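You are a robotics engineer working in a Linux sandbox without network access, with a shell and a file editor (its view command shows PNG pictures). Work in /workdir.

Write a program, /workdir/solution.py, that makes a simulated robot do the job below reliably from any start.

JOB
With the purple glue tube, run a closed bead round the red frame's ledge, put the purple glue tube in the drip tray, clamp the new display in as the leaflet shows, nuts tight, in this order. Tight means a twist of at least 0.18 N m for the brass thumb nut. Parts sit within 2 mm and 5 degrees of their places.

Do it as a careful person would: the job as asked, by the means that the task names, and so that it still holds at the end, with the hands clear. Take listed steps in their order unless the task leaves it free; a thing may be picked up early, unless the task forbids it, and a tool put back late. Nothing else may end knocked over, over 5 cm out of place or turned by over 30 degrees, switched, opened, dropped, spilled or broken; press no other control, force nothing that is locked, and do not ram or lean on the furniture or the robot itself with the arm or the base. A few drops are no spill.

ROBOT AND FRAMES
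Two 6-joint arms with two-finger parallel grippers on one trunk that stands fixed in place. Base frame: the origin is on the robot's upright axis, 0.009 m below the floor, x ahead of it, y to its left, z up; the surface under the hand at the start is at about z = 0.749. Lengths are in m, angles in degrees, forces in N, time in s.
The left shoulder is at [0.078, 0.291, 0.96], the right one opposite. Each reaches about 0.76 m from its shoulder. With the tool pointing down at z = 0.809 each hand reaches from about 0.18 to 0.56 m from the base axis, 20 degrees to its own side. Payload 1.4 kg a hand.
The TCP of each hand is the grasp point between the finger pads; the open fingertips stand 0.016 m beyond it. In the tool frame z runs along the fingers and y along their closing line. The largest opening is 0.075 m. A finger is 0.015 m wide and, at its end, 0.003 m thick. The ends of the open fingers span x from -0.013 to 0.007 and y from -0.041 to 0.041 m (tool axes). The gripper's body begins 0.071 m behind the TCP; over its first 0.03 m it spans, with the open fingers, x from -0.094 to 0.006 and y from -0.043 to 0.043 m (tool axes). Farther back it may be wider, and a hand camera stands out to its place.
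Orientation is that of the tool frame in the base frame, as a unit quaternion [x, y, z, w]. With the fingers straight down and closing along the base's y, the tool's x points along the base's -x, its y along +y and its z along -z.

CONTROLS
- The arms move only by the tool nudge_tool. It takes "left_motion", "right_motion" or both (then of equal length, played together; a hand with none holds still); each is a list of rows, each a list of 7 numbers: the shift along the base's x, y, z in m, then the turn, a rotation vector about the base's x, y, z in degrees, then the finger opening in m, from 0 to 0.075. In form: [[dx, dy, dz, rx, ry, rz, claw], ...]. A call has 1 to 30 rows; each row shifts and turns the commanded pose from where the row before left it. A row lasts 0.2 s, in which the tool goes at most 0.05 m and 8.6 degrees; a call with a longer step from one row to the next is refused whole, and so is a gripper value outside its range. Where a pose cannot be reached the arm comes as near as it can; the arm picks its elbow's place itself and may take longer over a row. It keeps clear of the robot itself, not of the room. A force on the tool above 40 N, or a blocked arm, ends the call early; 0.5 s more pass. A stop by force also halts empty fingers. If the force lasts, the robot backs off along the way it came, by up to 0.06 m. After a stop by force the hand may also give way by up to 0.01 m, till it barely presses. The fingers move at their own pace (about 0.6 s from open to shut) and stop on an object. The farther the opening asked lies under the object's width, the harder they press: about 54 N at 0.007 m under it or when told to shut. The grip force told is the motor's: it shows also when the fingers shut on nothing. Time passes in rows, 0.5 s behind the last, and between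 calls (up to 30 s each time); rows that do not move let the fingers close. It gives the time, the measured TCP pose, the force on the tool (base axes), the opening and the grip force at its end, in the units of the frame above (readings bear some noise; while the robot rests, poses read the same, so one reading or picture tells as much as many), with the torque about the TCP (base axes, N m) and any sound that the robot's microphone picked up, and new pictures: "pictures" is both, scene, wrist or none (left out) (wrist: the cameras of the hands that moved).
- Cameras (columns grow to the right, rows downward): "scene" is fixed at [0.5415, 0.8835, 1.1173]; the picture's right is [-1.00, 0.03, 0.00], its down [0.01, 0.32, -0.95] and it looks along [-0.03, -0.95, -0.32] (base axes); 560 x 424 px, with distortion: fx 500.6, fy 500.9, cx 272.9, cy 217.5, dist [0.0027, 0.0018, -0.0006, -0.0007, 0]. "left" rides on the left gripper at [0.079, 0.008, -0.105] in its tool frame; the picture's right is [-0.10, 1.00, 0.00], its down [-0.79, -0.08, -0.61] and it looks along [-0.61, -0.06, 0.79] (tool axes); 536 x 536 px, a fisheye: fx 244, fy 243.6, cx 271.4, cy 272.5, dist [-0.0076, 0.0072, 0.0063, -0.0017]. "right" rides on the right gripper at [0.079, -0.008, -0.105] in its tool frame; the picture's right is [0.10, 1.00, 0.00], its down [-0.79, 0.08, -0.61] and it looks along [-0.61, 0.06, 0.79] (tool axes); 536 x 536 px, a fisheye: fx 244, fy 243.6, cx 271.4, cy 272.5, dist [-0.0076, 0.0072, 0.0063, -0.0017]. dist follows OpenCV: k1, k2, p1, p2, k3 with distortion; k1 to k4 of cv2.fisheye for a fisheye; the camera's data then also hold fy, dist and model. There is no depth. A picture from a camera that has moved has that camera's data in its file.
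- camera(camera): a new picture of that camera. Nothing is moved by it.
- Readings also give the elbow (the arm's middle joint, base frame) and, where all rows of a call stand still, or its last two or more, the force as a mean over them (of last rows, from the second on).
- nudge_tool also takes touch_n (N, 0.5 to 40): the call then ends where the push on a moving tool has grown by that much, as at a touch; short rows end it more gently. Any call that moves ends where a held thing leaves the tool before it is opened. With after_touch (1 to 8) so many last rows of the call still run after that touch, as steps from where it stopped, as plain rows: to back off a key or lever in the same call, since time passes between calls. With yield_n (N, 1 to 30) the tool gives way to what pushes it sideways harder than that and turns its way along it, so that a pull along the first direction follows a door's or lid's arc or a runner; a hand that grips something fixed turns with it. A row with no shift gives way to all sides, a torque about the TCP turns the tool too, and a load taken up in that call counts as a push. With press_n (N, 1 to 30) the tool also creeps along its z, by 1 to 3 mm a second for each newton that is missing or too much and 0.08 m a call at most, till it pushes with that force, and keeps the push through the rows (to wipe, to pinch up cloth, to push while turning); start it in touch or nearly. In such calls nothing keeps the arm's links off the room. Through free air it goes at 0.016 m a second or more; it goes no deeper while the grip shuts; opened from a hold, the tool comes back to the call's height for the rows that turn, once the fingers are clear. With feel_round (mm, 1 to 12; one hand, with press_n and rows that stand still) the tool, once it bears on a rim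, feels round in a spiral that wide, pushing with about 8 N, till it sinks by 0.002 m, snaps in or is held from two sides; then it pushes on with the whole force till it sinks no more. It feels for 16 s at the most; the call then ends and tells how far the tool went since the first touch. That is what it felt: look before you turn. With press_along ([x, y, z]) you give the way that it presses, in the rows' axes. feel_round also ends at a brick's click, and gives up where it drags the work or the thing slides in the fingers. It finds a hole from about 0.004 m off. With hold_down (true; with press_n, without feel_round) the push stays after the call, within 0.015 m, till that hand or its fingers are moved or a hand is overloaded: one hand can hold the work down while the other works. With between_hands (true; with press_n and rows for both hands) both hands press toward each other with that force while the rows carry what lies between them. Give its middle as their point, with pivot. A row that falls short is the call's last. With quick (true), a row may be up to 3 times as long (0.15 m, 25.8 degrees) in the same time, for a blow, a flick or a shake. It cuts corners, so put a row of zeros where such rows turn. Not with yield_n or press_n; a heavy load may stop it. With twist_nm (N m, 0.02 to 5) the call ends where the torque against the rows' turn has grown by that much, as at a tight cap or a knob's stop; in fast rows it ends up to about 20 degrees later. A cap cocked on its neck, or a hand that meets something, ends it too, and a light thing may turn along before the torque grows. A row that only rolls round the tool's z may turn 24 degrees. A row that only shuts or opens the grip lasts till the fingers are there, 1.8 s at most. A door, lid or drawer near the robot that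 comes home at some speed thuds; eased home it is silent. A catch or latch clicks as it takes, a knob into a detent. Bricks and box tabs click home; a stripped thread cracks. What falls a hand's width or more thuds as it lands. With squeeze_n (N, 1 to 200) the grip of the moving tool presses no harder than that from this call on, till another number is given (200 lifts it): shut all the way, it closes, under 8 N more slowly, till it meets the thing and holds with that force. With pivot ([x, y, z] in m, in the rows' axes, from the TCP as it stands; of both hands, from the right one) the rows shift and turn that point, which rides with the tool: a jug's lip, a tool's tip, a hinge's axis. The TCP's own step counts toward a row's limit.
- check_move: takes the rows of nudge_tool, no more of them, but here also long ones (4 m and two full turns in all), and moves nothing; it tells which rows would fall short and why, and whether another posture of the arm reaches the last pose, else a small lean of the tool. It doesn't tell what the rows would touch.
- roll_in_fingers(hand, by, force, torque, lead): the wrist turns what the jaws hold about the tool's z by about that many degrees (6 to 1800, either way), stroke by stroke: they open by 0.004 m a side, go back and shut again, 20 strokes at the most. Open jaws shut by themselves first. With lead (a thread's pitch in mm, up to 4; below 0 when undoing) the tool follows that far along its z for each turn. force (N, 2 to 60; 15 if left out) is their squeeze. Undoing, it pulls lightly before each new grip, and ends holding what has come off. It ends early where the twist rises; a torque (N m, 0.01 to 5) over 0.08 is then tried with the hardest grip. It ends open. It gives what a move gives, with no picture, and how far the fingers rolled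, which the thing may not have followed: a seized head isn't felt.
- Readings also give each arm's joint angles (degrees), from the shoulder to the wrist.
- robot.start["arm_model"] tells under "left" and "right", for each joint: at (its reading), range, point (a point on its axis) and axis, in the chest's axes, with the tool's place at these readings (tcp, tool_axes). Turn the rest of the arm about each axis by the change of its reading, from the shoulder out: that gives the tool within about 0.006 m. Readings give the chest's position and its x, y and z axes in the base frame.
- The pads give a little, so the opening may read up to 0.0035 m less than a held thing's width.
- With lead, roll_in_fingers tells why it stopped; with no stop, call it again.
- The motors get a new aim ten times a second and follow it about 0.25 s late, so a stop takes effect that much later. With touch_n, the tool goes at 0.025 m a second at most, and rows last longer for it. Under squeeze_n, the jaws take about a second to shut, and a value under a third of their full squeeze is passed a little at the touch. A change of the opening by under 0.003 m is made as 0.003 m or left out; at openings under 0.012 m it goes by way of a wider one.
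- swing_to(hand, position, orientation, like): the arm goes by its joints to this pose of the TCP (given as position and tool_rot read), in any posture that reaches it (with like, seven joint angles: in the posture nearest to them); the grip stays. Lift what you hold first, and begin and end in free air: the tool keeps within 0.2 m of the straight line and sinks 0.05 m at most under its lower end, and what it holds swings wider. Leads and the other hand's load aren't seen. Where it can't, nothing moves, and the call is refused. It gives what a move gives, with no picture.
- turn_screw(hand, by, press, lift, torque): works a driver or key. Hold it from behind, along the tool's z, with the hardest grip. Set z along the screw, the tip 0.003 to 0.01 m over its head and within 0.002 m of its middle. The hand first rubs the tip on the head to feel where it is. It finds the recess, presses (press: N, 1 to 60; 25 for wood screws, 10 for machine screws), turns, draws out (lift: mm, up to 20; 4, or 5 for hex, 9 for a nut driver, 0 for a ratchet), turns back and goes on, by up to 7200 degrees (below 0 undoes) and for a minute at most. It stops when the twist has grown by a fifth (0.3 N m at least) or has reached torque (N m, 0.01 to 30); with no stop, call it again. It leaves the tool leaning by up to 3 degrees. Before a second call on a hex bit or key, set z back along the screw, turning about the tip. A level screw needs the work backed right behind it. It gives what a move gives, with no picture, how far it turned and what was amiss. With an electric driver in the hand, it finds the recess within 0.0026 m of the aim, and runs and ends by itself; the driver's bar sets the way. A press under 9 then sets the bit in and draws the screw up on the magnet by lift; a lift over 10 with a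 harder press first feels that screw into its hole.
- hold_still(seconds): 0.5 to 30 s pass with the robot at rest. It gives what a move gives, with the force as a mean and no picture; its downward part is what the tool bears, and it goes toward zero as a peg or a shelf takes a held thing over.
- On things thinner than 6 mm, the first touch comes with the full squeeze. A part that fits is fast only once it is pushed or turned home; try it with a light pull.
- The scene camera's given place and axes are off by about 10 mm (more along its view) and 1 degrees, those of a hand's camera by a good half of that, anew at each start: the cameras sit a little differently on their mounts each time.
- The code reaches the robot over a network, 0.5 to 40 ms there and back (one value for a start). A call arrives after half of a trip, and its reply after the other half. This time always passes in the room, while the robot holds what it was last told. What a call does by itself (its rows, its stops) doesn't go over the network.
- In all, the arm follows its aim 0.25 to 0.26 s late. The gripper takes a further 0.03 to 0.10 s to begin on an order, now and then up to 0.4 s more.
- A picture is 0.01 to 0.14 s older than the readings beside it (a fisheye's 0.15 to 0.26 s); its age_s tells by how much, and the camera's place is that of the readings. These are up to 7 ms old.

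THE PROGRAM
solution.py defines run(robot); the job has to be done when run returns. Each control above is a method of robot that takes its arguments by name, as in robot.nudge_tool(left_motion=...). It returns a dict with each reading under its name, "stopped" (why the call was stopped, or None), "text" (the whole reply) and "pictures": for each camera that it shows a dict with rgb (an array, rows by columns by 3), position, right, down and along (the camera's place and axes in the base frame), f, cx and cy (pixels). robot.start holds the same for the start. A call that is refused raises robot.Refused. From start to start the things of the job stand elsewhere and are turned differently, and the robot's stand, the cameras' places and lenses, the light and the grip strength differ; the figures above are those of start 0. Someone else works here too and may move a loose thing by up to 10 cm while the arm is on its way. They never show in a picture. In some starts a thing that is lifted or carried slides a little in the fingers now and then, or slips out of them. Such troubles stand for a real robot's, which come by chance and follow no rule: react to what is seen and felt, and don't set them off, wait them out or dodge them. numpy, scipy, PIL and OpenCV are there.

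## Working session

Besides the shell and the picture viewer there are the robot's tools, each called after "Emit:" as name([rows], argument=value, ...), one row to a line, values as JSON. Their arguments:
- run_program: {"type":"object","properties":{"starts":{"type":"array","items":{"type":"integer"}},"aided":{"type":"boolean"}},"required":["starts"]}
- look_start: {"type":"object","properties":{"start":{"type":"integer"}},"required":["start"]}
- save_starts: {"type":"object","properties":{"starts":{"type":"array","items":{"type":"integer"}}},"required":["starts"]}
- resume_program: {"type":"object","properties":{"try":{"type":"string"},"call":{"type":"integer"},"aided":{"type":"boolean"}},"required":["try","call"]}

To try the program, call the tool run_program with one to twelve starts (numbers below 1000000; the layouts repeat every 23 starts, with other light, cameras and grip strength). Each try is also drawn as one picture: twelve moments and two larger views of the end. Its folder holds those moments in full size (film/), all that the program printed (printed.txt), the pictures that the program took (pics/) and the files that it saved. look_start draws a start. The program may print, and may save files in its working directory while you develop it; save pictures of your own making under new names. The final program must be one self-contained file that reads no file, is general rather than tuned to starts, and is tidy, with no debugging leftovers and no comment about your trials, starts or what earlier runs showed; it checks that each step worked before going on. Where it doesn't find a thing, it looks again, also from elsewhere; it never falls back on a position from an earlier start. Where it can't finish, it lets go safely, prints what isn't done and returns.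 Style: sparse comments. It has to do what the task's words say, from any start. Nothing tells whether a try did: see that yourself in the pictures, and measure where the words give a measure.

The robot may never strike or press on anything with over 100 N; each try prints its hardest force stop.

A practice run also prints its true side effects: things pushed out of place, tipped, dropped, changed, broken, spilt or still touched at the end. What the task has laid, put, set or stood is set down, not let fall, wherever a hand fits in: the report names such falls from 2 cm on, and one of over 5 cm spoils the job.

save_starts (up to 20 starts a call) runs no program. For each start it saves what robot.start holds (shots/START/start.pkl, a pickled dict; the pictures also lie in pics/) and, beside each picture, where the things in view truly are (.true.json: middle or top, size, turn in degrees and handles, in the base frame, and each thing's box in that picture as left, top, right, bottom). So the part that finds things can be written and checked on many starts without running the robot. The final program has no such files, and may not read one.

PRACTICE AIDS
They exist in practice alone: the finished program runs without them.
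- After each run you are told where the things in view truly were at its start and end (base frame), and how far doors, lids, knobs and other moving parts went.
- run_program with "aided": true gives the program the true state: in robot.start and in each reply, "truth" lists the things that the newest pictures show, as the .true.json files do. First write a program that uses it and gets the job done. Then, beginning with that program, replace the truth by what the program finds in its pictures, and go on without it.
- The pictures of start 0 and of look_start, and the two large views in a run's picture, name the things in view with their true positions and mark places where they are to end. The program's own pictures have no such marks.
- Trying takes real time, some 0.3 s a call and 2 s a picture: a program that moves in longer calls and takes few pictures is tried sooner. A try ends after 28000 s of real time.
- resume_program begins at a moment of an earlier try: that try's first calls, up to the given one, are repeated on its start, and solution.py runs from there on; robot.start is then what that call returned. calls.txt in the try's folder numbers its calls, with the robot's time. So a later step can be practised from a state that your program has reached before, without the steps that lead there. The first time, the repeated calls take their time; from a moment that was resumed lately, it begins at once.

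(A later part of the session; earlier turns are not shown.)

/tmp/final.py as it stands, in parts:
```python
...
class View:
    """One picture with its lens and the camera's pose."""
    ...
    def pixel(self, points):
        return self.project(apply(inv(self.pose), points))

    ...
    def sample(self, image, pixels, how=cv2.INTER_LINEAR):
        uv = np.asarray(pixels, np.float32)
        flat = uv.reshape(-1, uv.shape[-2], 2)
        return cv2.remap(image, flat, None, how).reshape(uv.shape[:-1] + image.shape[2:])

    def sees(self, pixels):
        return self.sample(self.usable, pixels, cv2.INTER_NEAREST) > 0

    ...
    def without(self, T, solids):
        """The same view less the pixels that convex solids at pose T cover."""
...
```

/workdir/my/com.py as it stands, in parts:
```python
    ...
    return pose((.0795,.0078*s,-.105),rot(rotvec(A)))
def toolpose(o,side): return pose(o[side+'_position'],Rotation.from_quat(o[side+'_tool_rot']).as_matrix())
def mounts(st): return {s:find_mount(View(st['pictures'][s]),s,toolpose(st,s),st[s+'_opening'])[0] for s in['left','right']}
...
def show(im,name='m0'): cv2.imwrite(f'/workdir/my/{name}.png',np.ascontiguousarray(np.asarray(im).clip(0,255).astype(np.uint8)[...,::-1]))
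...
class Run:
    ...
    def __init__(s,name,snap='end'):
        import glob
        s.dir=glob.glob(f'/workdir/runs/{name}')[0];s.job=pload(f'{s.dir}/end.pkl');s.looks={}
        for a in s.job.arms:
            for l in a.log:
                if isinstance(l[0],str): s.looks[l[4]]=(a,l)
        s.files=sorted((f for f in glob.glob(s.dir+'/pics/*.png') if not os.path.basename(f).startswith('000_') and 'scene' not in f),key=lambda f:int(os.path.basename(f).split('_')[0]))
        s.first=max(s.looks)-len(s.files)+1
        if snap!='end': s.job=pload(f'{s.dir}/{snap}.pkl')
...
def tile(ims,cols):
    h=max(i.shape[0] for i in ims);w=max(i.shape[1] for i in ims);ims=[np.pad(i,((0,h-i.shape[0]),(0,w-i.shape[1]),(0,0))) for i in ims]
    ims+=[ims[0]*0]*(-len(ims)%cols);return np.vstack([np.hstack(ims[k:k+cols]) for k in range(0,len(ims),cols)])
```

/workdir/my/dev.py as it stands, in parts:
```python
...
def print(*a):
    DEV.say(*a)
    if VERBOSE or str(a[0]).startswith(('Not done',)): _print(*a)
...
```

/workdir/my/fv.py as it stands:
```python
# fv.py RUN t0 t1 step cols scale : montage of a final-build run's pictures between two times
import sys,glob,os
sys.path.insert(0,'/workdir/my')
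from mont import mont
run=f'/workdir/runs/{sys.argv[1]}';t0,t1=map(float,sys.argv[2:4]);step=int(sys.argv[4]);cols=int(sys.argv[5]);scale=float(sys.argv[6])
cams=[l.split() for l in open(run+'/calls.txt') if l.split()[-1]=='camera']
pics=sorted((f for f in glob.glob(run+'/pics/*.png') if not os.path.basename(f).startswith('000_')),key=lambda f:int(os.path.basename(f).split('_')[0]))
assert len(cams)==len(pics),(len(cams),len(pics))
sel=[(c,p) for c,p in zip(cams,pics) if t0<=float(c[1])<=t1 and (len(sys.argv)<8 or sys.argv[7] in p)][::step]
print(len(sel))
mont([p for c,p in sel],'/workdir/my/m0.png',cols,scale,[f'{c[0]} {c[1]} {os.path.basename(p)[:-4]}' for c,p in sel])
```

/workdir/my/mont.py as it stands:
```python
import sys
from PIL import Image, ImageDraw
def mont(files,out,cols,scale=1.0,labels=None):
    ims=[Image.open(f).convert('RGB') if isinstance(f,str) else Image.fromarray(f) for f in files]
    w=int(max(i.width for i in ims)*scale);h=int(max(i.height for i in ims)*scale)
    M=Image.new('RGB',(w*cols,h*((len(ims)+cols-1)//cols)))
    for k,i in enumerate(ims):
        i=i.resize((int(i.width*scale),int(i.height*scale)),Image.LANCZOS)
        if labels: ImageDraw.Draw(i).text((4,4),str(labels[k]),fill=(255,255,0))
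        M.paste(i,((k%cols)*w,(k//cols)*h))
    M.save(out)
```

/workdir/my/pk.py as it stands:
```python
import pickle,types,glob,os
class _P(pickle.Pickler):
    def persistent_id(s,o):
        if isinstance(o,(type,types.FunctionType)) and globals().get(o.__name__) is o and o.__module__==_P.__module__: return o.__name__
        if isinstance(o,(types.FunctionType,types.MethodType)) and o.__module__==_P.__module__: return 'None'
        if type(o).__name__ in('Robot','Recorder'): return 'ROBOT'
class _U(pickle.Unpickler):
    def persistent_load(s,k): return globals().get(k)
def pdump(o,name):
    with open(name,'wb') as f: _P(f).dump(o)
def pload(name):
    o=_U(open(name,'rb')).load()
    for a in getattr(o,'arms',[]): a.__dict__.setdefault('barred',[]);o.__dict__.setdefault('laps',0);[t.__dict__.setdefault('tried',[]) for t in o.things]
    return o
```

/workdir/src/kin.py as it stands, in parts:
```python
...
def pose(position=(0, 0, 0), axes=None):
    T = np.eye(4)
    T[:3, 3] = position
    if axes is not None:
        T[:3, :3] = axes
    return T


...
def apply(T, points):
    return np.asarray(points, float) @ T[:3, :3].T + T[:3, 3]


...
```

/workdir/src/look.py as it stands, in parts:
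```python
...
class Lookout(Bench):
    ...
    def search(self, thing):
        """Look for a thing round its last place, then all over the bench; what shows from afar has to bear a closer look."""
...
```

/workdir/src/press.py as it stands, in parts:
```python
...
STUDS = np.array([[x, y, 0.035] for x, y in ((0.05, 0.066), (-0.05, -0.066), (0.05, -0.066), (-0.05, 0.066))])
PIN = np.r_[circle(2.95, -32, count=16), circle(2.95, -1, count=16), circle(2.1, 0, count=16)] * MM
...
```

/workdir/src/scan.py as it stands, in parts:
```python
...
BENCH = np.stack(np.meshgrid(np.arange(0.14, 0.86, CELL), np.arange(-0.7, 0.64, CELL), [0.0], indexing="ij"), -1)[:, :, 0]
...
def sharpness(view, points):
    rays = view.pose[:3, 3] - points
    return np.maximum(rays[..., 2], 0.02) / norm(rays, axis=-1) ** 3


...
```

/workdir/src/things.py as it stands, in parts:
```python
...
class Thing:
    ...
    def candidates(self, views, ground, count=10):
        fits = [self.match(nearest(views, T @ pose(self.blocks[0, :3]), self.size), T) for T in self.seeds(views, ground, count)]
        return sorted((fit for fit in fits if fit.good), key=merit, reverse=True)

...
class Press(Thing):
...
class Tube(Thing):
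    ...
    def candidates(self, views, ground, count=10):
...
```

Emit:
run_program(starts=[219,220,221,222,223,224,225,226,227,228,229,230])

```text
start 219: the program ran to its end; ended at 3857 s after 2838 calls; force stops 0; side effects: none; picture: runs/082_start219/film.png
truly, at the start (base frame, m): purple glue tube middle [0.706, 0.037, 0.829], turned 16.0 degrees; red frame middle [0.508, 0.063, 0.756], turned 173.0 degrees; drip top [0.694, 0.295, 0.744], turned 87.0 degrees; new display middle [0.451, 0.308, 0.753], turned 170.0 degrees; rubber press pad middle [0.555, 0.291, 0.757], turned -100.0 degrees; clear press plate middle [0.647, -0.187, 0.766], turned 144.0 degrees; brass thumb nut middle [0.421, 0.055, 0.747], turned 1.0 degrees; brass thumb nut middle [0.341, -0.039, 0.747], turned 144.0 degrees; brass thumb nut middle [0.404, -0.231, 0.753], turned -87.0 degrees; brass thumb nut middle [0.521, -0.308, 0.747], turned 93.0 degrees; display rest middle [0.5, 0.3, 0.746], turned -100.0 degrees; clamp rest middle [0.501, -0.167, 0.746], turned -100.0 degrees; teal mister middle [0.485, -0.402, 0.794], turned -97.0 degrees; cleaning caddy middle [0.357, -0.468, 0.757], turned -97.0 degrees; drip tray middle [0.694, 0.295, 0.749], turned 87.0 degrees; blue swab tube middle [0.586, -0.399, 0.781], turned -97.0 degrees
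truly, at the end (base frame, m): purple glue tube middle [0.701, 0.296, 0.755], turned 4.0 degrees; red frame middle [0.508, 0.063, 0.756], turned 173.0 degrees; new display middle [0.507, 0.063, 0.758], turned 173.0 degrees; rubber press pad middle [0.507, 0.063, 0.763], turned 84.0 degrees; clear press plate middle [0.508, 0.064, 0.785], turned 83.0 degrees; brass thumb nut middle [0.565, 0.123, 0.782], turned -16.0 degrees; brass thumb nut middle [0.466, 0.134, 0.782], turned 136.0 degrees; brass thumb nut middle [0.451, 0.003, 0.782], turned -42.0 degrees; brass thumb nut middle [0.55, -0.008, 0.782], turned 116.0 degrees; cleaning caddy middle [0.357, -0.468, 0.757], turned -97.0 degrees; yellow lens brush middle [0.466, -0.481, 0.792], turned -97.0 degrees; teal mister middle [0.485, -0.402, 0.794], turned -97.0 degrees; orange squeegee middle [0.467, -0.556, 0.771], turned -77.0 degrees; red dust blower middle [0.576, -0.483, 0.799], turned -97.0 degrees; display rest middle [0.5, 0.3, 0.746], turned -100.0 degrees; blue swab tube middle [0.586, -0.399, 0.781], turned -97.0 degrees
The job is done.

start 220: the program ran to its end; ended at 3180 s after 2307 calls; force stops 0; side effects: none; picture: runs/082_start220/film.png
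truly, at the start (base frame, m): purple glue tube middle [0.566, -0.026, 0.823], turned 4.0 degrees; red frame middle [0.398, 0.06, 0.749], turned 175.0 degrees; drip top [0.568, 0.156, 0.737], turned -78.0 degrees; new display middle [0.309, 0.308, 0.747], turned 174.0 degrees; rubber press pad middle [0.413, 0.297, 0.75], turned -96.0 degrees; clear press plate middle [0.525, -0.179, 0.764], turned -12.0 degrees; brass thumb nut middle [0.292, -0.316, 0.74], turned -32.0 degrees; brass thumb nut middle [0.266, 0.088, 0.74], turned -88.0 degrees; brass thumb nut middle [0.247, -0.174, 0.74], turned -141.0 degrees; brass thumb nut middle [0.402, -0.088, 0.746], turned -110.0 degrees; display rest middle [0.359, 0.303, 0.74], turned -96.0 degrees; clamp rest middle [0.443, -0.163, 0.74], turned -95.0 degrees; drip tray middle [0.568, 0.156, 0.742], turned -78.0 degrees; glue stand middle [0.566, -0.026, 0.764], turned -86.0 degrees; teal mister middle [0.385, -0.406, 0.788], turned -95.0 degrees; blue swab tube middle [0.486, -0.4, 0.774], turned -95.0 degrees
truly, at the end (base frame, m): purple glue tube middle [0.567, 0.161, 0.748], turned 0.0 degrees; red frame middle [0.398, 0.061, 0.749], turned 175.0 degrees; drip top [0.568, 0.156, 0.737], turned -78.0 degrees; new display middle [0.398, 0.061, 0.751], turned 175.0 degrees; rubber press pad middle [0.398, 0.06, 0.757], turned 85.0 degrees; clear press plate middle [0.398, 0.06, 0.778], turned -95.0 degrees; brass thumb nut middle [0.442, -0.01, 0.775], turned -14.0 degrees; brass thumb nut middle [0.354, 0.131, 0.776], turned -61.0 degrees; brass thumb nut middle [0.342, -0.001, 0.776], turned 104.0 degrees; brass thumb nut middle [0.454, 0.121, 0.775], turned 83.0 degrees; yellow lens brush middle [0.367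, -0.484, 0.786], turned -95.0 degrees; cleaning caddy middle [0.258, -0.474, 0.75], turned -95.0 degrees; teal mister middle [0.385, -0.406, 0.788], turned -95.0 degrees; orange squeegee middle [0.37, -0.56, 0.764], turned -75.0 degrees; display rest middle [0.359, 0.303, 0.74], turned -96.0 degrees; red dust blower middle [0.478, -0.485, 0.792], turned -95.0 degrees
Setback: the thumb nut is not where it was.
The job is done.

start 221: the program ran to its end; ended at 3350 s after 2437 calls; force stops 0; side effects: none; picture: runs/082_start221/film.png
truly, at the start (base frame, m): purple glue tube middle [0.525, -0.152, 0.837], turned -45.0 degrees; red frame middle [0.427, -0.11, 0.764], turned 173.0 degrees; drip top [0.596, 0.018, 0.752], turned -97.0 degrees; new display middle [0.371, 0.141, 0.761], turned 162.0 degrees; rubber press pad middle [0.471, 0.109, 0.765], turned -108.0 degrees; clear press plate middle [0.531, -0.372, 0.774], turned 100.0 degrees; brass thumb nut middle [0.418, -0.514, 0.755], turned 50.0 degrees; brass thumb nut middle [0.334, -0.207, 0.755], turned 5.0 degrees; brass thumb nut middle [0.293, -0.021, 0.755], turned 101.0 degrees; brass thumb nut middle [0.357, -0.034, 0.755], turned -142.0 degrees; clamp rest middle [0.392, -0.355, 0.754], turned -94.0 degrees; display rest middle [0.419, 0.126, 0.754], turned -108.0 degrees; glue stand middle [0.525, -0.152, 0.779], turned -136.0 degrees; teal mister middle [0.403, -0.576, 0.802], turned -97.0 degrees; blue swab tube middle [0.504, -0.572, 0.789], turned -97.0 degrees; yellow lens brush middle [0.383, -0.654, 0.8], turned -97.0 degrees
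truly, at the end (base frame, m): purple glue tube middle [0.597, 0.014, 0.763], turned -4.0 degrees; red frame middle [0.427, -0.11, 0.764], turned 173.0 degrees; drip top [0.596, 0.018, 0.752], turned -97.0 degrees; new display middle [0.428, -0.111, 0.766], turned 173.0 degrees; rubber press pad middle [0.427, -0.11, 0.771], turned -97.0 degrees; clear press plate middle [0.427, -0.111, 0.793], turned 83.0 degrees; brass thumb nut middle [0.469, -0.182, 0.79], turned -94.0 degrees; brass thumb nut middle [0.37, -0.17, 0.79], turned -97.0 degrees; brass thumb nut middle [0.485, -0.051, 0.79], turned 58.0 degrees; brass thumb nut middle [0.385, -0.039, 0.79], turned 147.0 degrees; teal mister middle [0.403, -0.576, 0.802], turned -97.0 degrees; clamp rest middle [0.392, -0.355, 0.754], turned -94.0 degrees; yellow lens brush middle [0.383, -0.654, 0.8], turned -97.0 degrees; cleaning caddy middle [0.274, -0.641, 0.765], turned -97.0 degrees; blue swab tube middle [0.504, -0.572, 0.789], turned -97.0 degrees; red dust blower middle [0.494, -0.657, 0.807], turned -97.0 degrees
Setback: the thumb nut is not where it was.
Setback: the thumb nut does not sit right.
The job is done.

start 222: the program ran to its end; ended at 3939 s after 2889 calls; force stops 0; side effects: none; picture: runs/082_start222/film.png
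truly, at the start (base frame, m): purple glue tube middle [0.664, -0.058, 0.82], turned -34.0 degrees; red frame middle [0.481, -0.043, 0.747], turned 174.0 degrees; drip top [0.66, 0.13, 0.735], turned -94.0 degrees; new display middle [0.41, 0.207, 0.745], turned 166.0 degrees; rubber press pad middle [0.512, 0.181, 0.748], turned -104.0 degrees; clear press plate middle [0.686, -0.264, 0.757], turned -14.0 degrees; brass thumb nut middle [0.424, -0.351, 0.744], turned -111.0 degrees; brass thumb nut middle [0.564, -0.048, 0.738], turned -176.0 degrees; brass thumb nut middle [0.4, 0.012, 0.738], turned -127.0 degrees; brass thumb nut middle [0.306, -0.297, 0.738], turned -114.0 degrees; display rest middle [0.458, 0.195, 0.738], turned -104.0 degrees; clamp rest middle [0.536, -0.289, 0.738], turned -92.0 degrees; drip tray middle [0.66, 0.13, 0.74], turned -94.0 degrees; glue stand middle [0.664, -0.058, 0.762], turned -124.0 degrees
truly, at the end (base frame, m): purple glue tube middle [0.653, 0.13, 0.746], turned 0.0 degrees; red frame middle [0.482, -0.042, 0.747], turned 174.0 degrees; drip top [0.659, 0.131, 0.735], turned -94.0 degrees; new display middle [0.482, -0.042, 0.749], turned 174.0 degrees; rubber press pad middle [0.481, -0.041, 0.754], turned -96.0 degrees; clear press plate middle [0.481, -0.042, 0.776], turned -95.0 degrees; brass thumb nut middle [0.524, -0.113, 0.773], turned 173.0 degrees; brass thumb nut middle [0.438, 0.028, 0.773], turned -124.0 degrees; brass thumb nut middle [0.538, 0.018, 0.773], turned 152.0 degrees; brass thumb nut middle [0.425, -0.103, 0.773], turned -178.0 degrees; cleaning caddy middle [0.336, -0.576, 0.748], turned -96.0 degrees; teal mister middle [0.464, -0.508, 0.786], turned -96.0 degrees; yellow lens brush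 middle [0.445, -0.587, 0.784], turned -96.0 degrees; orange squeegee middle [0.448, -0.662, 0.762], turned -76.0 degrees; blue swab tube middle [0.565, -0.503, 0.772], turned -96.0 degrees; red dust blower middle [0.556, -0.588, 0.79], turned -96.0 degrees
Setback: the thumb nut slipped out of the fingers.
The job is done.

start 223: the program ran to its end; ended at 3108 s after 2311 calls; force stops 0; side effects: none; picture: runs/082_start223/film.png
truly, at the start (base frame, m): purple glue tube middle [0.547, -0.188, 0.834], turned -22.0 degrees; red frame middle [0.382, -0.085, 0.761], turned 175.0 degrees; drip top [0.583, 0.002, 0.749], turned -109.0 degrees; new display middle [0.338, 0.155, 0.758], turned -176.0 degrees; rubber press pad middle [0.443, 0.161, 0.762], turned -86.0 degrees; clear press plate middle [0.388, -0.309, 0.776], turned -99.0 degrees; brass thumb nut middle [0.299, -0.159, 0.755], turned -27.0 degrees; brass thumb nut middle [0.328, -0.447, 0.752], turned 145.0 degrees; brass thumb nut middle [0.576, -0.294, 0.752], turned 139.0 degrees; brass thumb nut middle [0.269, -0.281, 0.758], turned 30.0 degrees; display rest middle [0.388, 0.158, 0.752], turned -86.0 degrees; clamp rest middle [0.333, -0.301, 0.752], turned -99.0 degrees; glue stand middle [0.547, -0.188, 0.776], turned -112.0 degrees; drip tray middle [0.583, 0.002, 0.754], turned -109.0 degrees; teal mister middle [0.369, -0.55, 0.8], turned -95.0 degrees
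truly, at the end (base frame, m): purple glue tube middle [0.571, -0.005, 0.76], turned -7.0 degrees; red frame middle [0.382, -0.084, 0.761], turned 175.0 degrees; drip top [0.583, 0.002, 0.749], turned -109.0 degrees; new display middle [0.382, -0.084, 0.763], turned 175.0 degrees; rubber press pad middle [0.383, -0.084, 0.768], turned -95.0 degrees; clear press plate middle [0.382, -0.085, 0.79], turned -95.0 degrees; brass thumb nut middle [0.339, -0.014, 0.787], turned 74.0 degrees; brass thumb nut middle [0.426, -0.155, 0.787], turned 76.0 degrees; brass thumb nut middle [0.438, -0.024, 0.787], turned 134.0 degrees; brass thumb nut middle [0.326, -0.146, 0.787], turned -72.0 degrees; teal mister middle [0.369, -0.55, 0.8], turned -95.0 degrees; yellow lens brush middle [0.351, -0.629, 0.798], turned -95.0 degrees; clamp rest middle [0.333, -0.301, 0.752], turned -99.0 degrees; cleaning caddy middle [0.242, -0.619, 0.762], turned -95.0 degrees; blue swab tube middle [0.47, -0.545, 0.786], turned -95.0 degrees; red dust blower middle [0.462, -0.629, 0.804], turned -95.0 degrees
Setback: the right arm does not reach there.
The job is done.

start 224: the program ran to its end; ended at 3573 s after 2600 calls; force stops 0; side effects: none; picture: runs/082_start224/film.png
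truly, at the start (base frame, m): purple glue tube middle [0.671, -0.072, 0.828], turned -5.0 degrees; red frame middle [0.487, -0.005, 0.754], turned -178.0 degrees; drip top [0.643, 0.126, 0.742], turned 82.0 degrees; new display middle [0.386, 0.244, 0.752], turned 176.0 degrees; rubber press pad middle [0.491, 0.236, 0.755], turned -94.0 degrees; clear press plate middle [0.464, -0.222, 0.767], turned -91.0 degrees; brass thumb nut middle [0.407, 0.017, 0.748], turned -108.0 degrees; brass thumb nut middle [0.397, -0.372, 0.745], turned 88.0 degrees; brass thumb nut middle [0.399, 0.075, 0.745], turned 113.0 degrees; brass thumb nut middle [0.387, -0.092, 0.745], turned -61.0 degrees; display rest middle [0.436, 0.24, 0.745], turned -94.0 degrees; clamp rest middle [0.581, -0.258, 0.745], turned -89.0 degrees; drip tray middle [0.643, 0.126, 0.747], turned 82.0 degrees; glue stand middle [0.671, -0.072, 0.769], turned -95.0 degrees; blue port board middle [0.521, 0.526, 0.754], turned -88.0 degrees
truly, at the end (base frame, m): purple glue tube middle [0.648, 0.135, 0.753], turned -18.0 degrees; red frame middle [0.486, -0.004, 0.754], turned -177.0 degrees; drip top [0.643, 0.126, 0.742], turned 82.0 degrees; new display middle [0.486, -0.005, 0.756], turned -178.0 degrees; rubber press pad middle [0.486, -0.005, 0.762], turned -87.0 degrees; clear press plate middle [0.486, -0.005, 0.783], turned -87.0 degrees; brass thumb nut middle [0.434, 0.059, 0.781], turned -28.0 degrees; brass thumb nut middle [0.54, -0.069, 0.78], turned -179.0 degrees; brass thumb nut middle [0.534, 0.063, 0.78], turned 122.0 degrees; brass thumb nut middle [0.44, -0.073, 0.781], turned 88.0 degrees; cleaning caddy middle [0.42, -0.553, 0.755], turned -88.0 degrees; teal mister middle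 [0.537, -0.468, 0.793], turned -88.0 degrees; yellow lens brush middle [0.53, -0.548, 0.791], turned -88.0 degrees; display rest middle [0.436, 0.24, 0.745], turned -94.0 degrees; orange squeegee middle [0.544, -0.623, 0.769], turned -68.0 degrees; blue swab tube middle [0.636, -0.449, 0.779], turned -88.0 degrees
Setback: the press plate does not sit right.
Setback: the thumb nut is not where it was.
The job is done.

start 225: the program ran to its end; ended at 3367 s after 2490 calls; force stops 0; side effects: none; picture: runs/082_start225/film.png
truly, at the start (base frame, m): purple glue tube middle [0.626, -0.12, 0.83], turned -45.0 degrees; red frame middle [0.48, -0.039, 0.757], turned 174.0 degrees; drip top [0.668, 0.141, 0.745], turned -93.0 degrees; new display middle [0.423, 0.176, 0.754], turned 177.0 degrees; rubber press pad middle [0.528, 0.17, 0.758], turned -93.0 degrees; clear press plate middle [0.586, -0.299, 0.769], turned 155.0 degrees; brass thumb nut middle [0.404, -0.026, 0.751], turned -98.0 degrees; brass thumb nut middle [0.393, -0.405, 0.748], turned -114.0 degrees; brass thumb nut middle [0.443, -0.184, 0.754], turned 100.0 degrees; brass thumb nut middle [0.351, -0.052, 0.748], turned -55.0 degrees; display rest middle [0.473, 0.173, 0.748], turned -93.0 degrees; clamp rest middle [0.47, -0.274, 0.748], turned -96.0 degrees; glue stand middle [0.626, -0.12, 0.772], turned -135.0 degrees; drip tray middle [0.668, 0.141, 0.75], turned -93.0 degrees; teal mister middle [0.461, -0.504, 0.796], turned -96.0 degrees
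truly, at the end (base frame, m): purple glue tube middle [0.668, 0.145, 0.756], turned -16.0 degrees; red frame middle [0.48, -0.039, 0.757], turned 174.0 degrees; drip top [0.668, 0.141, 0.745], turned -93.0 degrees; new display middle [0.481, -0.038, 0.759], turned 175.0 degrees; rubber press pad middle [0.48, -0.038, 0.764], turned -96.0 degrees; clear press plate middle [0.48, -0.039, 0.786], turned 84.0 degrees; brass thumb nut middle [0.537, 0.021, 0.783], turned -53.0 degrees; brass thumb nut middle [0.523, -0.11, 0.783], turned -41.0 degrees; brass thumb nut middle [0.424, -0.099, 0.783], turned 108.0 degrees; brass thumb nut middle [0.437, 0.032, 0.783], turned -57.0 degrees; cleaning caddy middle [0.334, -0.571, 0.758], turned -96.0 degrees; teal mister middle [0.461, -0.504, 0.796], turned -96.0 degrees; yellow lens brush middle [0.443, -0.583, 0.794], turned -96.0 degrees; orange squeegee middle [0.445, -0.659, 0.772], turned -76.0 degrees; blue swab tube middle [0.562, -0.5, 0.782], turned -96.0 degrees; clamp rest middle [0.47, -0.274, 0.748], turned -96.0 degrees
The job is done.

start 226: the program ran to its end; ended at 3183 s after 2340 calls; force stops 0; side effects: none; picture: runs/082_start226/film.png
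truly, at the start (base frame, m): purple glue tube middle [0.575, 0.121, 0.834], turned 40.0 degrees; red frame middle [0.433, 0.156, 0.76], turned -173.0 degrees; drip top [0.606, 0.334, 0.749], turned -79.0 degrees; new display middle [0.316, 0.361, 0.758], turned -165.0 degrees; rubber press pad middle [0.418, 0.389, 0.762], turned -75.0 degrees; clear press plate middle [0.586, -0.134, 0.772], turned 152.0 degrees; brass thumb nut middle [0.36, 0.076, 0.752], turned 43.0 degrees; brass thumb nut middle [0.353, -0.215, 0.752], turned -69.0 degrees; brass thumb nut middle [0.456, -0.21, 0.752], turned -115.0 degrees; brass thumb nut middle [0.674, 0.051, 0.752], turned -118.0 degrees; display rest middle [0.365, 0.374, 0.751], turned -75.0 degrees; cleaning caddy middle [0.407, -0.395, 0.762], turned -83.0 degrees; yellow lens brush middle [0.516, -0.383, 0.797], turned -83.0 degrees; teal mister middle [0.517, -0.302, 0.799], turned -83.0 degrees; orange squeegee middle [0.535, -0.456, 0.776], turned -63.0 degrees; red dust blower middle [0.624, -0.36, 0.804], turned -83.0 degrees
truly, at the end (base frame, m): purple glue tube middle [0.601, 0.329, 0.76], turned 22.0 degrees; red frame middle [0.433, 0.156, 0.76], turned -173.0 degrees; drip top [0.605, 0.334, 0.749], turned -79.0 degrees; new display middle [0.432, 0.157, 0.763], turned -173.0 degrees; rubber press pad middle [0.433, 0.156, 0.768], turned -83.0 degrees; clear press plate middle [0.433, 0.156, 0.789], turned 97.0 degrees; brass thumb nut middle [0.375, 0.216, 0.787], turned -55.0 degrees; brass thumb nut middle [0.49, 0.097, 0.787], turned -130.0 degrees; brass thumb nut middle [0.391, 0.085, 0.787], turned -151.0 degrees; brass thumb nut middle [0.475, 0.228, 0.787], turned -26.0 degrees; display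 rest middle [0.365, 0.374, 0.751], turned -75.0 degrees; cleaning caddy middle [0.407, -0.395, 0.762], turned -83.0 degrees; yellow lens brush middle [0.516, -0.383, 0.797], turned -83.0 degrees; teal mister middle [0.512, -0.31, 0.799], turned -73.0 degrees; orange squeegee middle [0.535, -0.456, 0.776], turned -63.0 degrees; drip tray middle [0.605, 0.334, 0.754], turned -79.0 degrees
Setback: the press plate does not come to rest over its place.
Setback: the thumb nut is not where it was.
The job is done.

start 227: the program ran to its end; ended at 3014 s after 2201 calls; force stops 0; side effects: none; picture: runs/082_start227/film.png
truly, at the start (base frame, m): purple glue tube middle [0.586, 0.061, 0.831], turned -1.0 degrees; red frame middle [0.426, 0.059, 0.757], turned 177.0 degrees; drip top [0.603, 0.24, 0.746], turned -99.0 degrees; new display middle [0.325, 0.275, 0.755], turned 173.0 degrees; rubber press pad middle [0.429, 0.264, 0.759], turned -97.0 degrees; clear press plate middle [0.581, -0.237, 0.769], turned 87.0 degrees; brass thumb nut middle [0.287, -0.01, 0.749], turned -90.0 degrees; brass thumb nut middle [0.537, -0.033, 0.749], turned -83.0 degrees; brass thumb nut middle [0.265, -0.118, 0.749], turned -2.0 degrees; brass thumb nut middle [0.357, -0.243, 0.755], turned -6.0 degrees; yellow lens brush middle [0.418, -0.487, 0.794], turned -93.0 degrees; cleaning caddy middle [0.308, -0.481, 0.759], turned -93.0 degrees; teal mister middle [0.432, -0.407, 0.796], turned -93.0 degrees; display rest middle [0.374, 0.27, 0.748], turned -96.0 degrees; orange squeegee middle [0.424, -0.562, 0.773], turned -73.0 degrees; red dust blower middle [0.528, -0.482, 0.801], turned -93.0 degrees
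truly, at the end (base frame, m): purple glue tube middle [0.603, 0.234, 0.757], turned -6.0 degrees; red frame middle [0.426, 0.059, 0.757], turned 177.0 degrees; drip top [0.603, 0.24, 0.746], turned -99.0 degrees; new display middle [0.426, 0.059, 0.759], turned 177.0 degrees; rubber press pad middle [0.427, 0.058, 0.765], turned 87.0 degrees; clear press plate middle [0.427, 0.059, 0.786], turned 87.0 degrees; brass thumb nut middle [0.38, 0.127, 0.784], turned -15.0 degrees; brass thumb nut middle [0.473, -0.01, 0.784], turned -27.0 degrees; brass thumb nut middle [0.48, 0.122, 0.784], turned -152.0 degrees; brass thumb nut middle [0.373, -0.005, 0.784], turned 57.0 degrees; yellow lens brush middle [0.418, -0.487, 0.794], turned -93.0 degrees; cleaning caddy middle [0.308, -0.481, 0.759], turned -93.0 degrees; teal mister middle [0.432, -0.407, 0.796], turned -93.0 degrees; orange squeegee middle [0.424, -0.562, 0.773], turned -73.0 degrees; red dust blower middle [0.528, -0.482, 0.801], turned -93.0 degrees; display rest middle [0.374, 0.27, 0.748], turned -96.0 degrees
Setback: the thumb nut is not where it was.
The job is done.

start 228: the program ran to its end; ended at 3214 s after 2363 calls; force stops 0; side effects: none; picture: runs/082_start228/film.png
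truly, at the start (base frame, m): purple glue tube middle [0.571, -0.009, 0.837], turned -19.0 degrees; red frame middle [0.411, 0.047, 0.763], turned -179.0 degrees; drip top [0.555, 0.175, 0.752], turned -73.0 degrees; new display middle [0.298, 0.295, 0.761], turned 179.0 degrees; rubber press pad middle [0.403, 0.293, 0.765], turned -91.0 degrees; clear press plate middle [0.541, -0.16, 0.778], turned 13.0 degrees; brass thumb nut middle [0.346, -0.326, 0.755], turned 74.0 degrees; brass thumb nut middle [0.286, -0.042, 0.755], turned 67.0 degrees; brass thumb nut middle [0.272, -0.234, 0.755], turned 43.0 degrees; brass thumb nut middle [0.314, 0.129, 0.755], turned 165.0 degrees; display rest middle [0.348, 0.294, 0.754], turned -91.0 degrees; clamp rest middle [0.443, -0.187, 0.754], turned -93.0 degrees; drip tray middle [0.555, 0.175, 0.757], turned -73.0 degrees; glue stand middle [0.571, -0.009, 0.779], turned -109.0 degrees; teal mister middle [0.448, -0.417, 0.802], turned -89.0 degrees; blue swab tube middle [0.548, -0.401, 0.789], turned -89.0 degrees
truly, at the end (base frame, m): purple glue tube middle [0.555, 0.178, 0.763], turned 5.0 degrees; red frame middle [0.411, 0.048, 0.763], turned -179.0 degrees; drip top [0.555, 0.175, 0.752], turned -73.0 degrees; new display middle [0.411, 0.048, 0.765], turned -179.0 degrees; rubber press pad middle [0.411, 0.048, 0.771], turned 91.0 degrees; clear press plate middle [0.41, 0.047, 0.792], turned -89.0 degrees; brass thumb nut middle [0.462, -0.018, 0.79], turned 3.0 degrees; brass thumb nut middle [0.46, 0.114, 0.79], turned -127.0 degrees; brass thumb nut middle [0.362, -0.019, 0.79], turned -59.0 degrees; brass thumb nut middle [0.36, 0.113, 0.79], turned 149.0 degrees; cleaning caddy middle [0.329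, -0.499, 0.765], turned -89.0 degrees; yellow lens brush middle [0.439, -0.497, 0.8], turned -89.0 degrees; teal mister middle [0.448, -0.417, 0.802], turned -89.0 degrees; display rest middle [0.348, 0.294, 0.754], turned -91.0 degrees; orange squeegee middle [0.45, -0.572, 0.779], turned -69.0 degrees; red dust blower middle [0.549, -0.486, 0.807], turned -89.0 degrees
The job is done.

start 229: the program ran to its end; ended at 4428 s after 3159 calls; force stops 0; side effects: none; picture: runs/082_start229/film.png
truly, at the start (base frame, m): purple glue tube middle [0.657, -0.009, 0.828], turned 12.0 degrees; red frame middle [0.539, -0.002, 0.755], turned 180.0 degrees; drip top [0.709, 0.187, 0.743], turned -90.0 degrees; new display middle [0.483, 0.204, 0.752], turned -172.0 degrees; rubber press pad middle [0.587, 0.219, 0.756], turned -82.0 degrees; clear press plate middle [0.644, -0.288, 0.769], turned -111.0 degrees; brass thumb nut middle [0.459, -0.078, 0.746], turned -150.0 degrees; brass thumb nut middle [0.4, -0.24, 0.746], turned -35.0 degrees; brass thumb nut middle [0.395, -0.346, 0.746], turned 43.0 degrees; brass thumb nut middle [0.447, -0.003, 0.746], turned -172.0 degrees; clamp rest middle [0.589, -0.238, 0.745], turned -90.0 degrees; display rest middle [0.533, 0.211, 0.745], turned -82.0 degrees; glue stand middle [0.657, -0.009, 0.77], turned -78.0 degrees
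truly, at the end (base frame, m): purple glue tube middle [0.7, 0.157, 0.756], turned -160.0 degrees; red frame middle [0.539, -0.003, 0.755], turned 180.0 degrees; drip top [0.699, 0.191, 0.743], turned -87.0 degrees; new display middle [0.538, -0.003, 0.757], turned -180.0 degrees; rubber press pad middle [0.539, -0.002, 0.762], turned -90.0 degrees; clear press plate middle [0.539, -0.003, 0.784], turned -89.0 degrees; brass thumb nut middle [0.489, 0.064, 0.781], turned -159.0 degrees; brass thumb nut middle [0.489, -0.068, 0.781], turned -113.0 degrees; brass thumb nut middle [0.589, -0.068, 0.781], turned -114.0 degrees; brass thumb nut middle [0.589, 0.064, 0.781], turned -62.0 degrees; cleaning caddy middle [0.448, -0.547, 0.756], turned -90.0 degrees; yellow lens brush middle [0.558, -0.547, 0.791], turned -90.0 degrees; teal mister middle [0.568, -0.467, 0.793], turned -90.0 degrees; orange squeegee middle [0.568, -0.622, 0.77], turned -70.0 degrees; blue swab tube middle [0.668, -0.453, 0.78], turned -90.0 degrees; red dust blower middle [0.668, -0.538, 0.798], turned -90.0 degrees
Setback: the thumb nut is not where it was.
Setback: the thumb nut slipped out of the fingers.
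Setback: the thumb nut slipped out of the fingers.
The job is done.

start 230: the program ran to its end; ended at 3619 s after 2641 calls; force stops 0; side effects: none; picture: runs/082_start230/film.png
truly, at the start (base frame, m): purple glue tube middle [0.619, 0.012, 0.821], turned 13.0 degrees; red frame middle [0.506, 0.077, 0.748], turned 174.0 degrees; drip top [0.692, 0.205, 0.736], turned -94.0 degrees; new display middle [0.476, 0.345, 0.745], turned 170.0 degrees; rubber press pad middle [0.58, 0.328, 0.749], turned -100.0 degrees; clear press plate middle [0.507, -0.112, 0.762], turned 179.0 degrees; brass thumb nut middle [0.481, 0.203, 0.742], turned -50.0 degrees; brass thumb nut middle [0.707, 0.045, 0.739], turned -76.0 degrees; brass thumb nut middle [0.333, -0.117, 0.739], turned 22.0 degrees; brass thumb nut middle [0.5, -0.32, 0.739], turned -46.0 degrees; clamp rest middle [0.497, -0.158, 0.738], turned -96.0 degrees; display rest middle [0.525, 0.337, 0.738], turned -100.0 degrees; glue stand middle [0.619, 0.012, 0.763], turned -77.0 degrees; teal mister middle [0.489, -0.388, 0.786], turned -96.0 degrees; cleaning caddy middle [0.361, -0.456, 0.749], turned -96.0 degrees; blue swab tube middle [0.59, -0.383, 0.773], turned -96.0 degrees
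truly, at the end (base frame, m): purple glue tube middle [0.69, 0.213, 0.747], turned -10.0 degrees; red frame middle [0.505, 0.078, 0.748], turned 174.0 degrees; drip top [0.692, 0.206, 0.736], turned -93.0 degrees; new display middle [0.505, 0.078, 0.75], turned 174.0 degrees; rubber press pad middle [0.505, 0.078, 0.755], turned 85.0 degrees; clear press plate middle [0.506, 0.078, 0.777], turned -96.0 degrees; brass thumb nut middle [0.562, 0.138, 0.774], turned 179.0 degrees; brass thumb nut middle [0.549, 0.007, 0.774], turned -38.0 degrees; brass thumb nut middle [0.463, 0.148, 0.774], turned 9.0 degrees; brass thumb nut middle [0.449, 0.017, 0.774], turned -73.0 degrees; cleaning caddy middle [0.361, -0.456, 0.749], turned -96.0 degrees; yellow lens brush middle [0.471, -0.467, 0.784], turned -96.0 degrees; teal mister middle [0.489, -0.388, 0.786], turned -96.0 degrees; orange squeegee middle [0.473, -0.543, 0.763], turned -76.0 degrees; display rest middle [0.525, 0.337, 0.738], turned -100.0 degrees; red dust blower middle [0.581, -0.468, 0.791], turned -96.0 degrees
Setback: the left arm does not reach there.
Setback: the fingers missed the thumb nut.
Setback: the left arm does not reach there.
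Setback: the left arm does not reach there.
The job is done.
```

View /workdir/runs/082_start229/film.png

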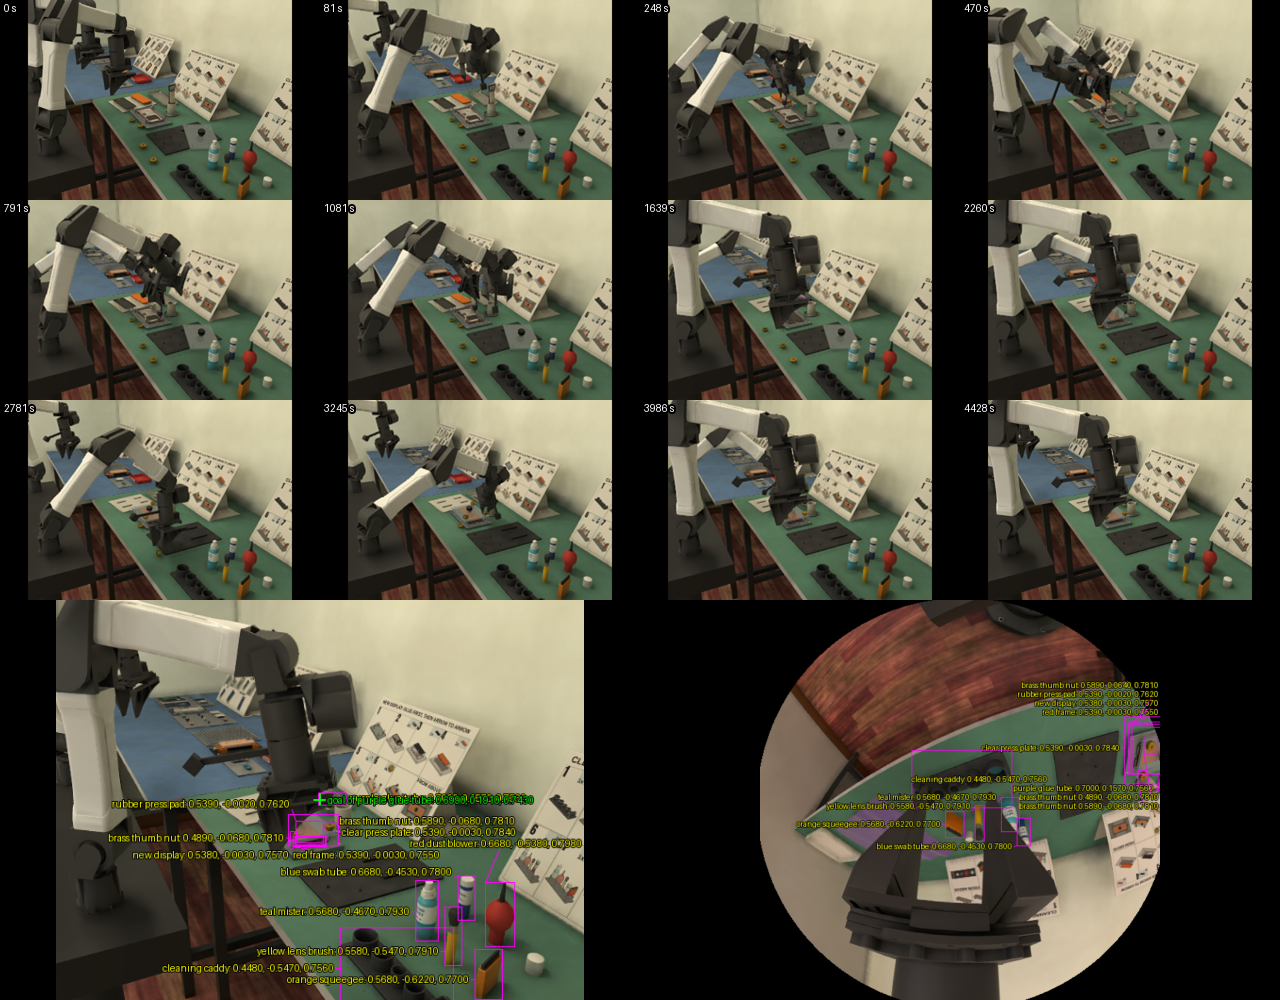

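```bash
cd /workdir; cat my/gm.py | head -30; ls runs/082_start229/film; python my/fv.py 082_start229 900 1500 3 9 0.36
```

```text
import sys; sys.path.insert(0,'my')
from com import *
import glob
ims=[]
for d in sorted(glob.glob(f'runs/{sys.argv[1]}_*')):
    r=Run(d[5:]);job=r.job;L=open(r.dir+'/detail.txt').read().split('\n')
    e=[int(l[1:l.index(']')]) for l in L if 'paleness' in l]
    if not e: continue
    yy,xx=np.meshgrid(-np.arange(-.087,.087,.0005),-np.arange(-.044,.044,.0005));P=apply(job.press.pose,np.stack([xx,yy,xx*0+.0062],-1));S=0;W=1e-9
    for n in range(e[-1]-14,e[-1]+1,2):
        v=r.view(n);v=v.without(v.load,TUBE_SOLIDS).without(job.press.pose,STUDS[:,None]+PIN);uv=v.pixel(P)
        w=(v.sees(uv)*sharpness(v,P)**4)[...,None];S=S+w*v.sample(v.rgb,uv);W=W+w
    im=S/W;im=(im*190/np.percentile(im,85)).clip(0,255).astype(np.uint8);cv2.putText(im,d.split('start')[1],(220,95),0,.6,(255,255,0));ims.append(im)
show(tile(ims,3))
00_0s.png
01_81s.png
02_248s.png
03_470s.png
04_791s.png
05_1081s.png
06_1639s.png
07_2260s.png
08_2781s.png
09_3245s.png
10_3986s.png
11_4428s.png
26
```

View /workdir/my/m0.png

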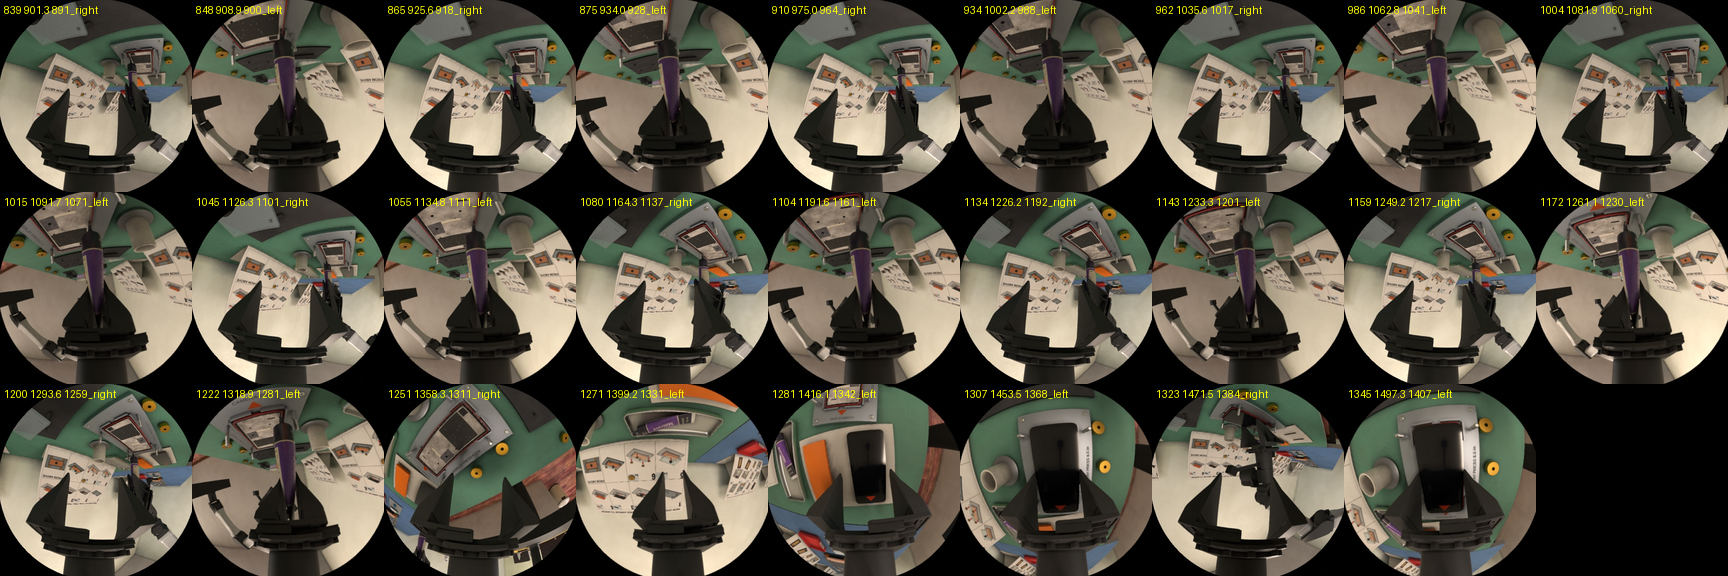

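```bash
cd /workdir && cat > my/fb.py <<'EOF'
import sys,glob,os,re,json; sys.path.insert(0,'my')
from com import *
ims=[];trays=[]
def load(f):
    d=json.load(open(f[:-3]+'json'));d['rgb']=cv2.imread(f)[...,::-1];v=View(d)
    v.pose=pose(d['position'],np.array([d['right'],d['down'],d['along']]).T);return v
for d in sorted(glob.glob(f'runs/{sys.argv[1]}_*')):
    pics=sorted((f for f in glob.glob(d+'/pics/*.png') if not os.path.basename(f).startswith('000_')),key=lambda f:int(os.path.basename(f).split('_')[0]))
    s=''.join(os.path.basename(f).split('_')[1][0] for f in pics)
    m=re.search('(?:lr){8,}ll|(?:rl){8,}rr',s);k=m.end()-2
    yy,xx=np.meshgrid(-np.arange(-.087,.087,.00035),-np.arange(-.044,.044,.00035));S=0;W=1e-9
    for f in pics[k:k+2]:
        v=load(f);fits=[x for h in (0,-.015,.015) for x in Press().candidates([v],BENCH+Z*(.752+h),2)]
        if not fits: print('nofit',f);continue
        T=max(fits,key=counted).pose;P=apply(T,np.stack([xx,yy,xx*0+.0062],-1));uv=v.pixel(P)
        w=(v.without(T,STUDS[:,None]+PIN).sees(uv)*sharpness(v,P)**8)[...,None];S=S+w*v.sample(v.rgb,uv,cv2.INTER_CUBIC);W=W+w
    if np.isscalar(S): continue
    im=S/W;im=(im*190/np.percentile(im,85)).clip(0,255).astype(np.uint8);cv2.putText(im,d.split('start')[1],(320,135),0,.7,(255,255,0));ims.append(im)
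show(tile(ims,3))
EOF
time python my/fb.py 082; python -c "
import cv2
a=cv2.imread('/workdir/runs/082_start229/pics/1331_left.png')[20:220,80:480]
cv2.imwrite('/workdir/my/m1.png',cv2.resize(a,None,fx=2.5,fy=2.5,interpolation=cv2.INTER_CUBIC)[::-1,::-1])"
```

```text
real	0m18.081s
user	0m17.180s
sys	0m1.144s
```

View /workdir/my/m0.png

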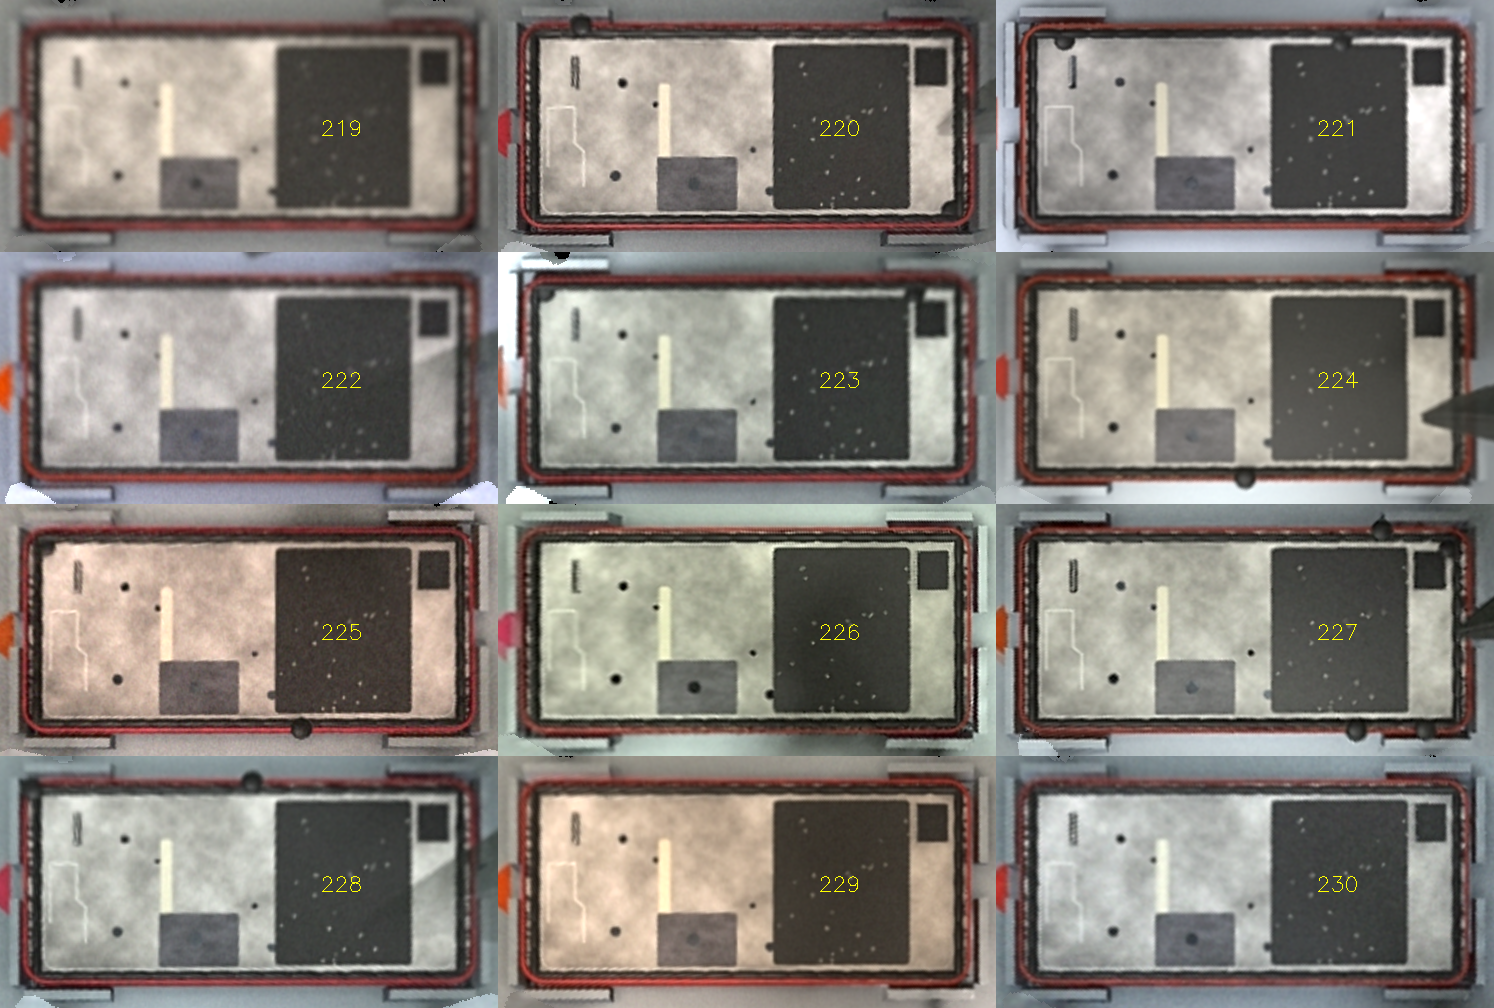

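View /workdir/my/m1.png

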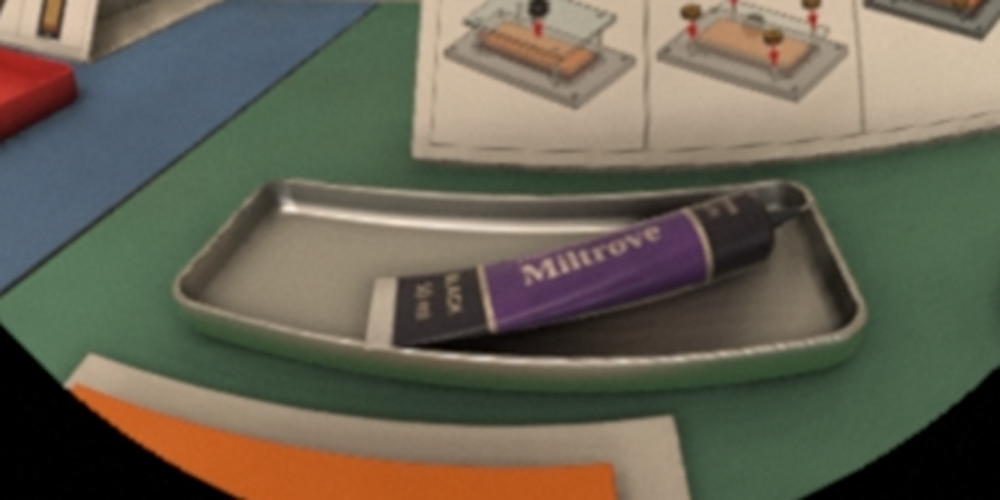

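```bash
cd /workdir && python my/fv.py 082_start226 1300 2900 1 10 0.32 right
```

```text
31
```

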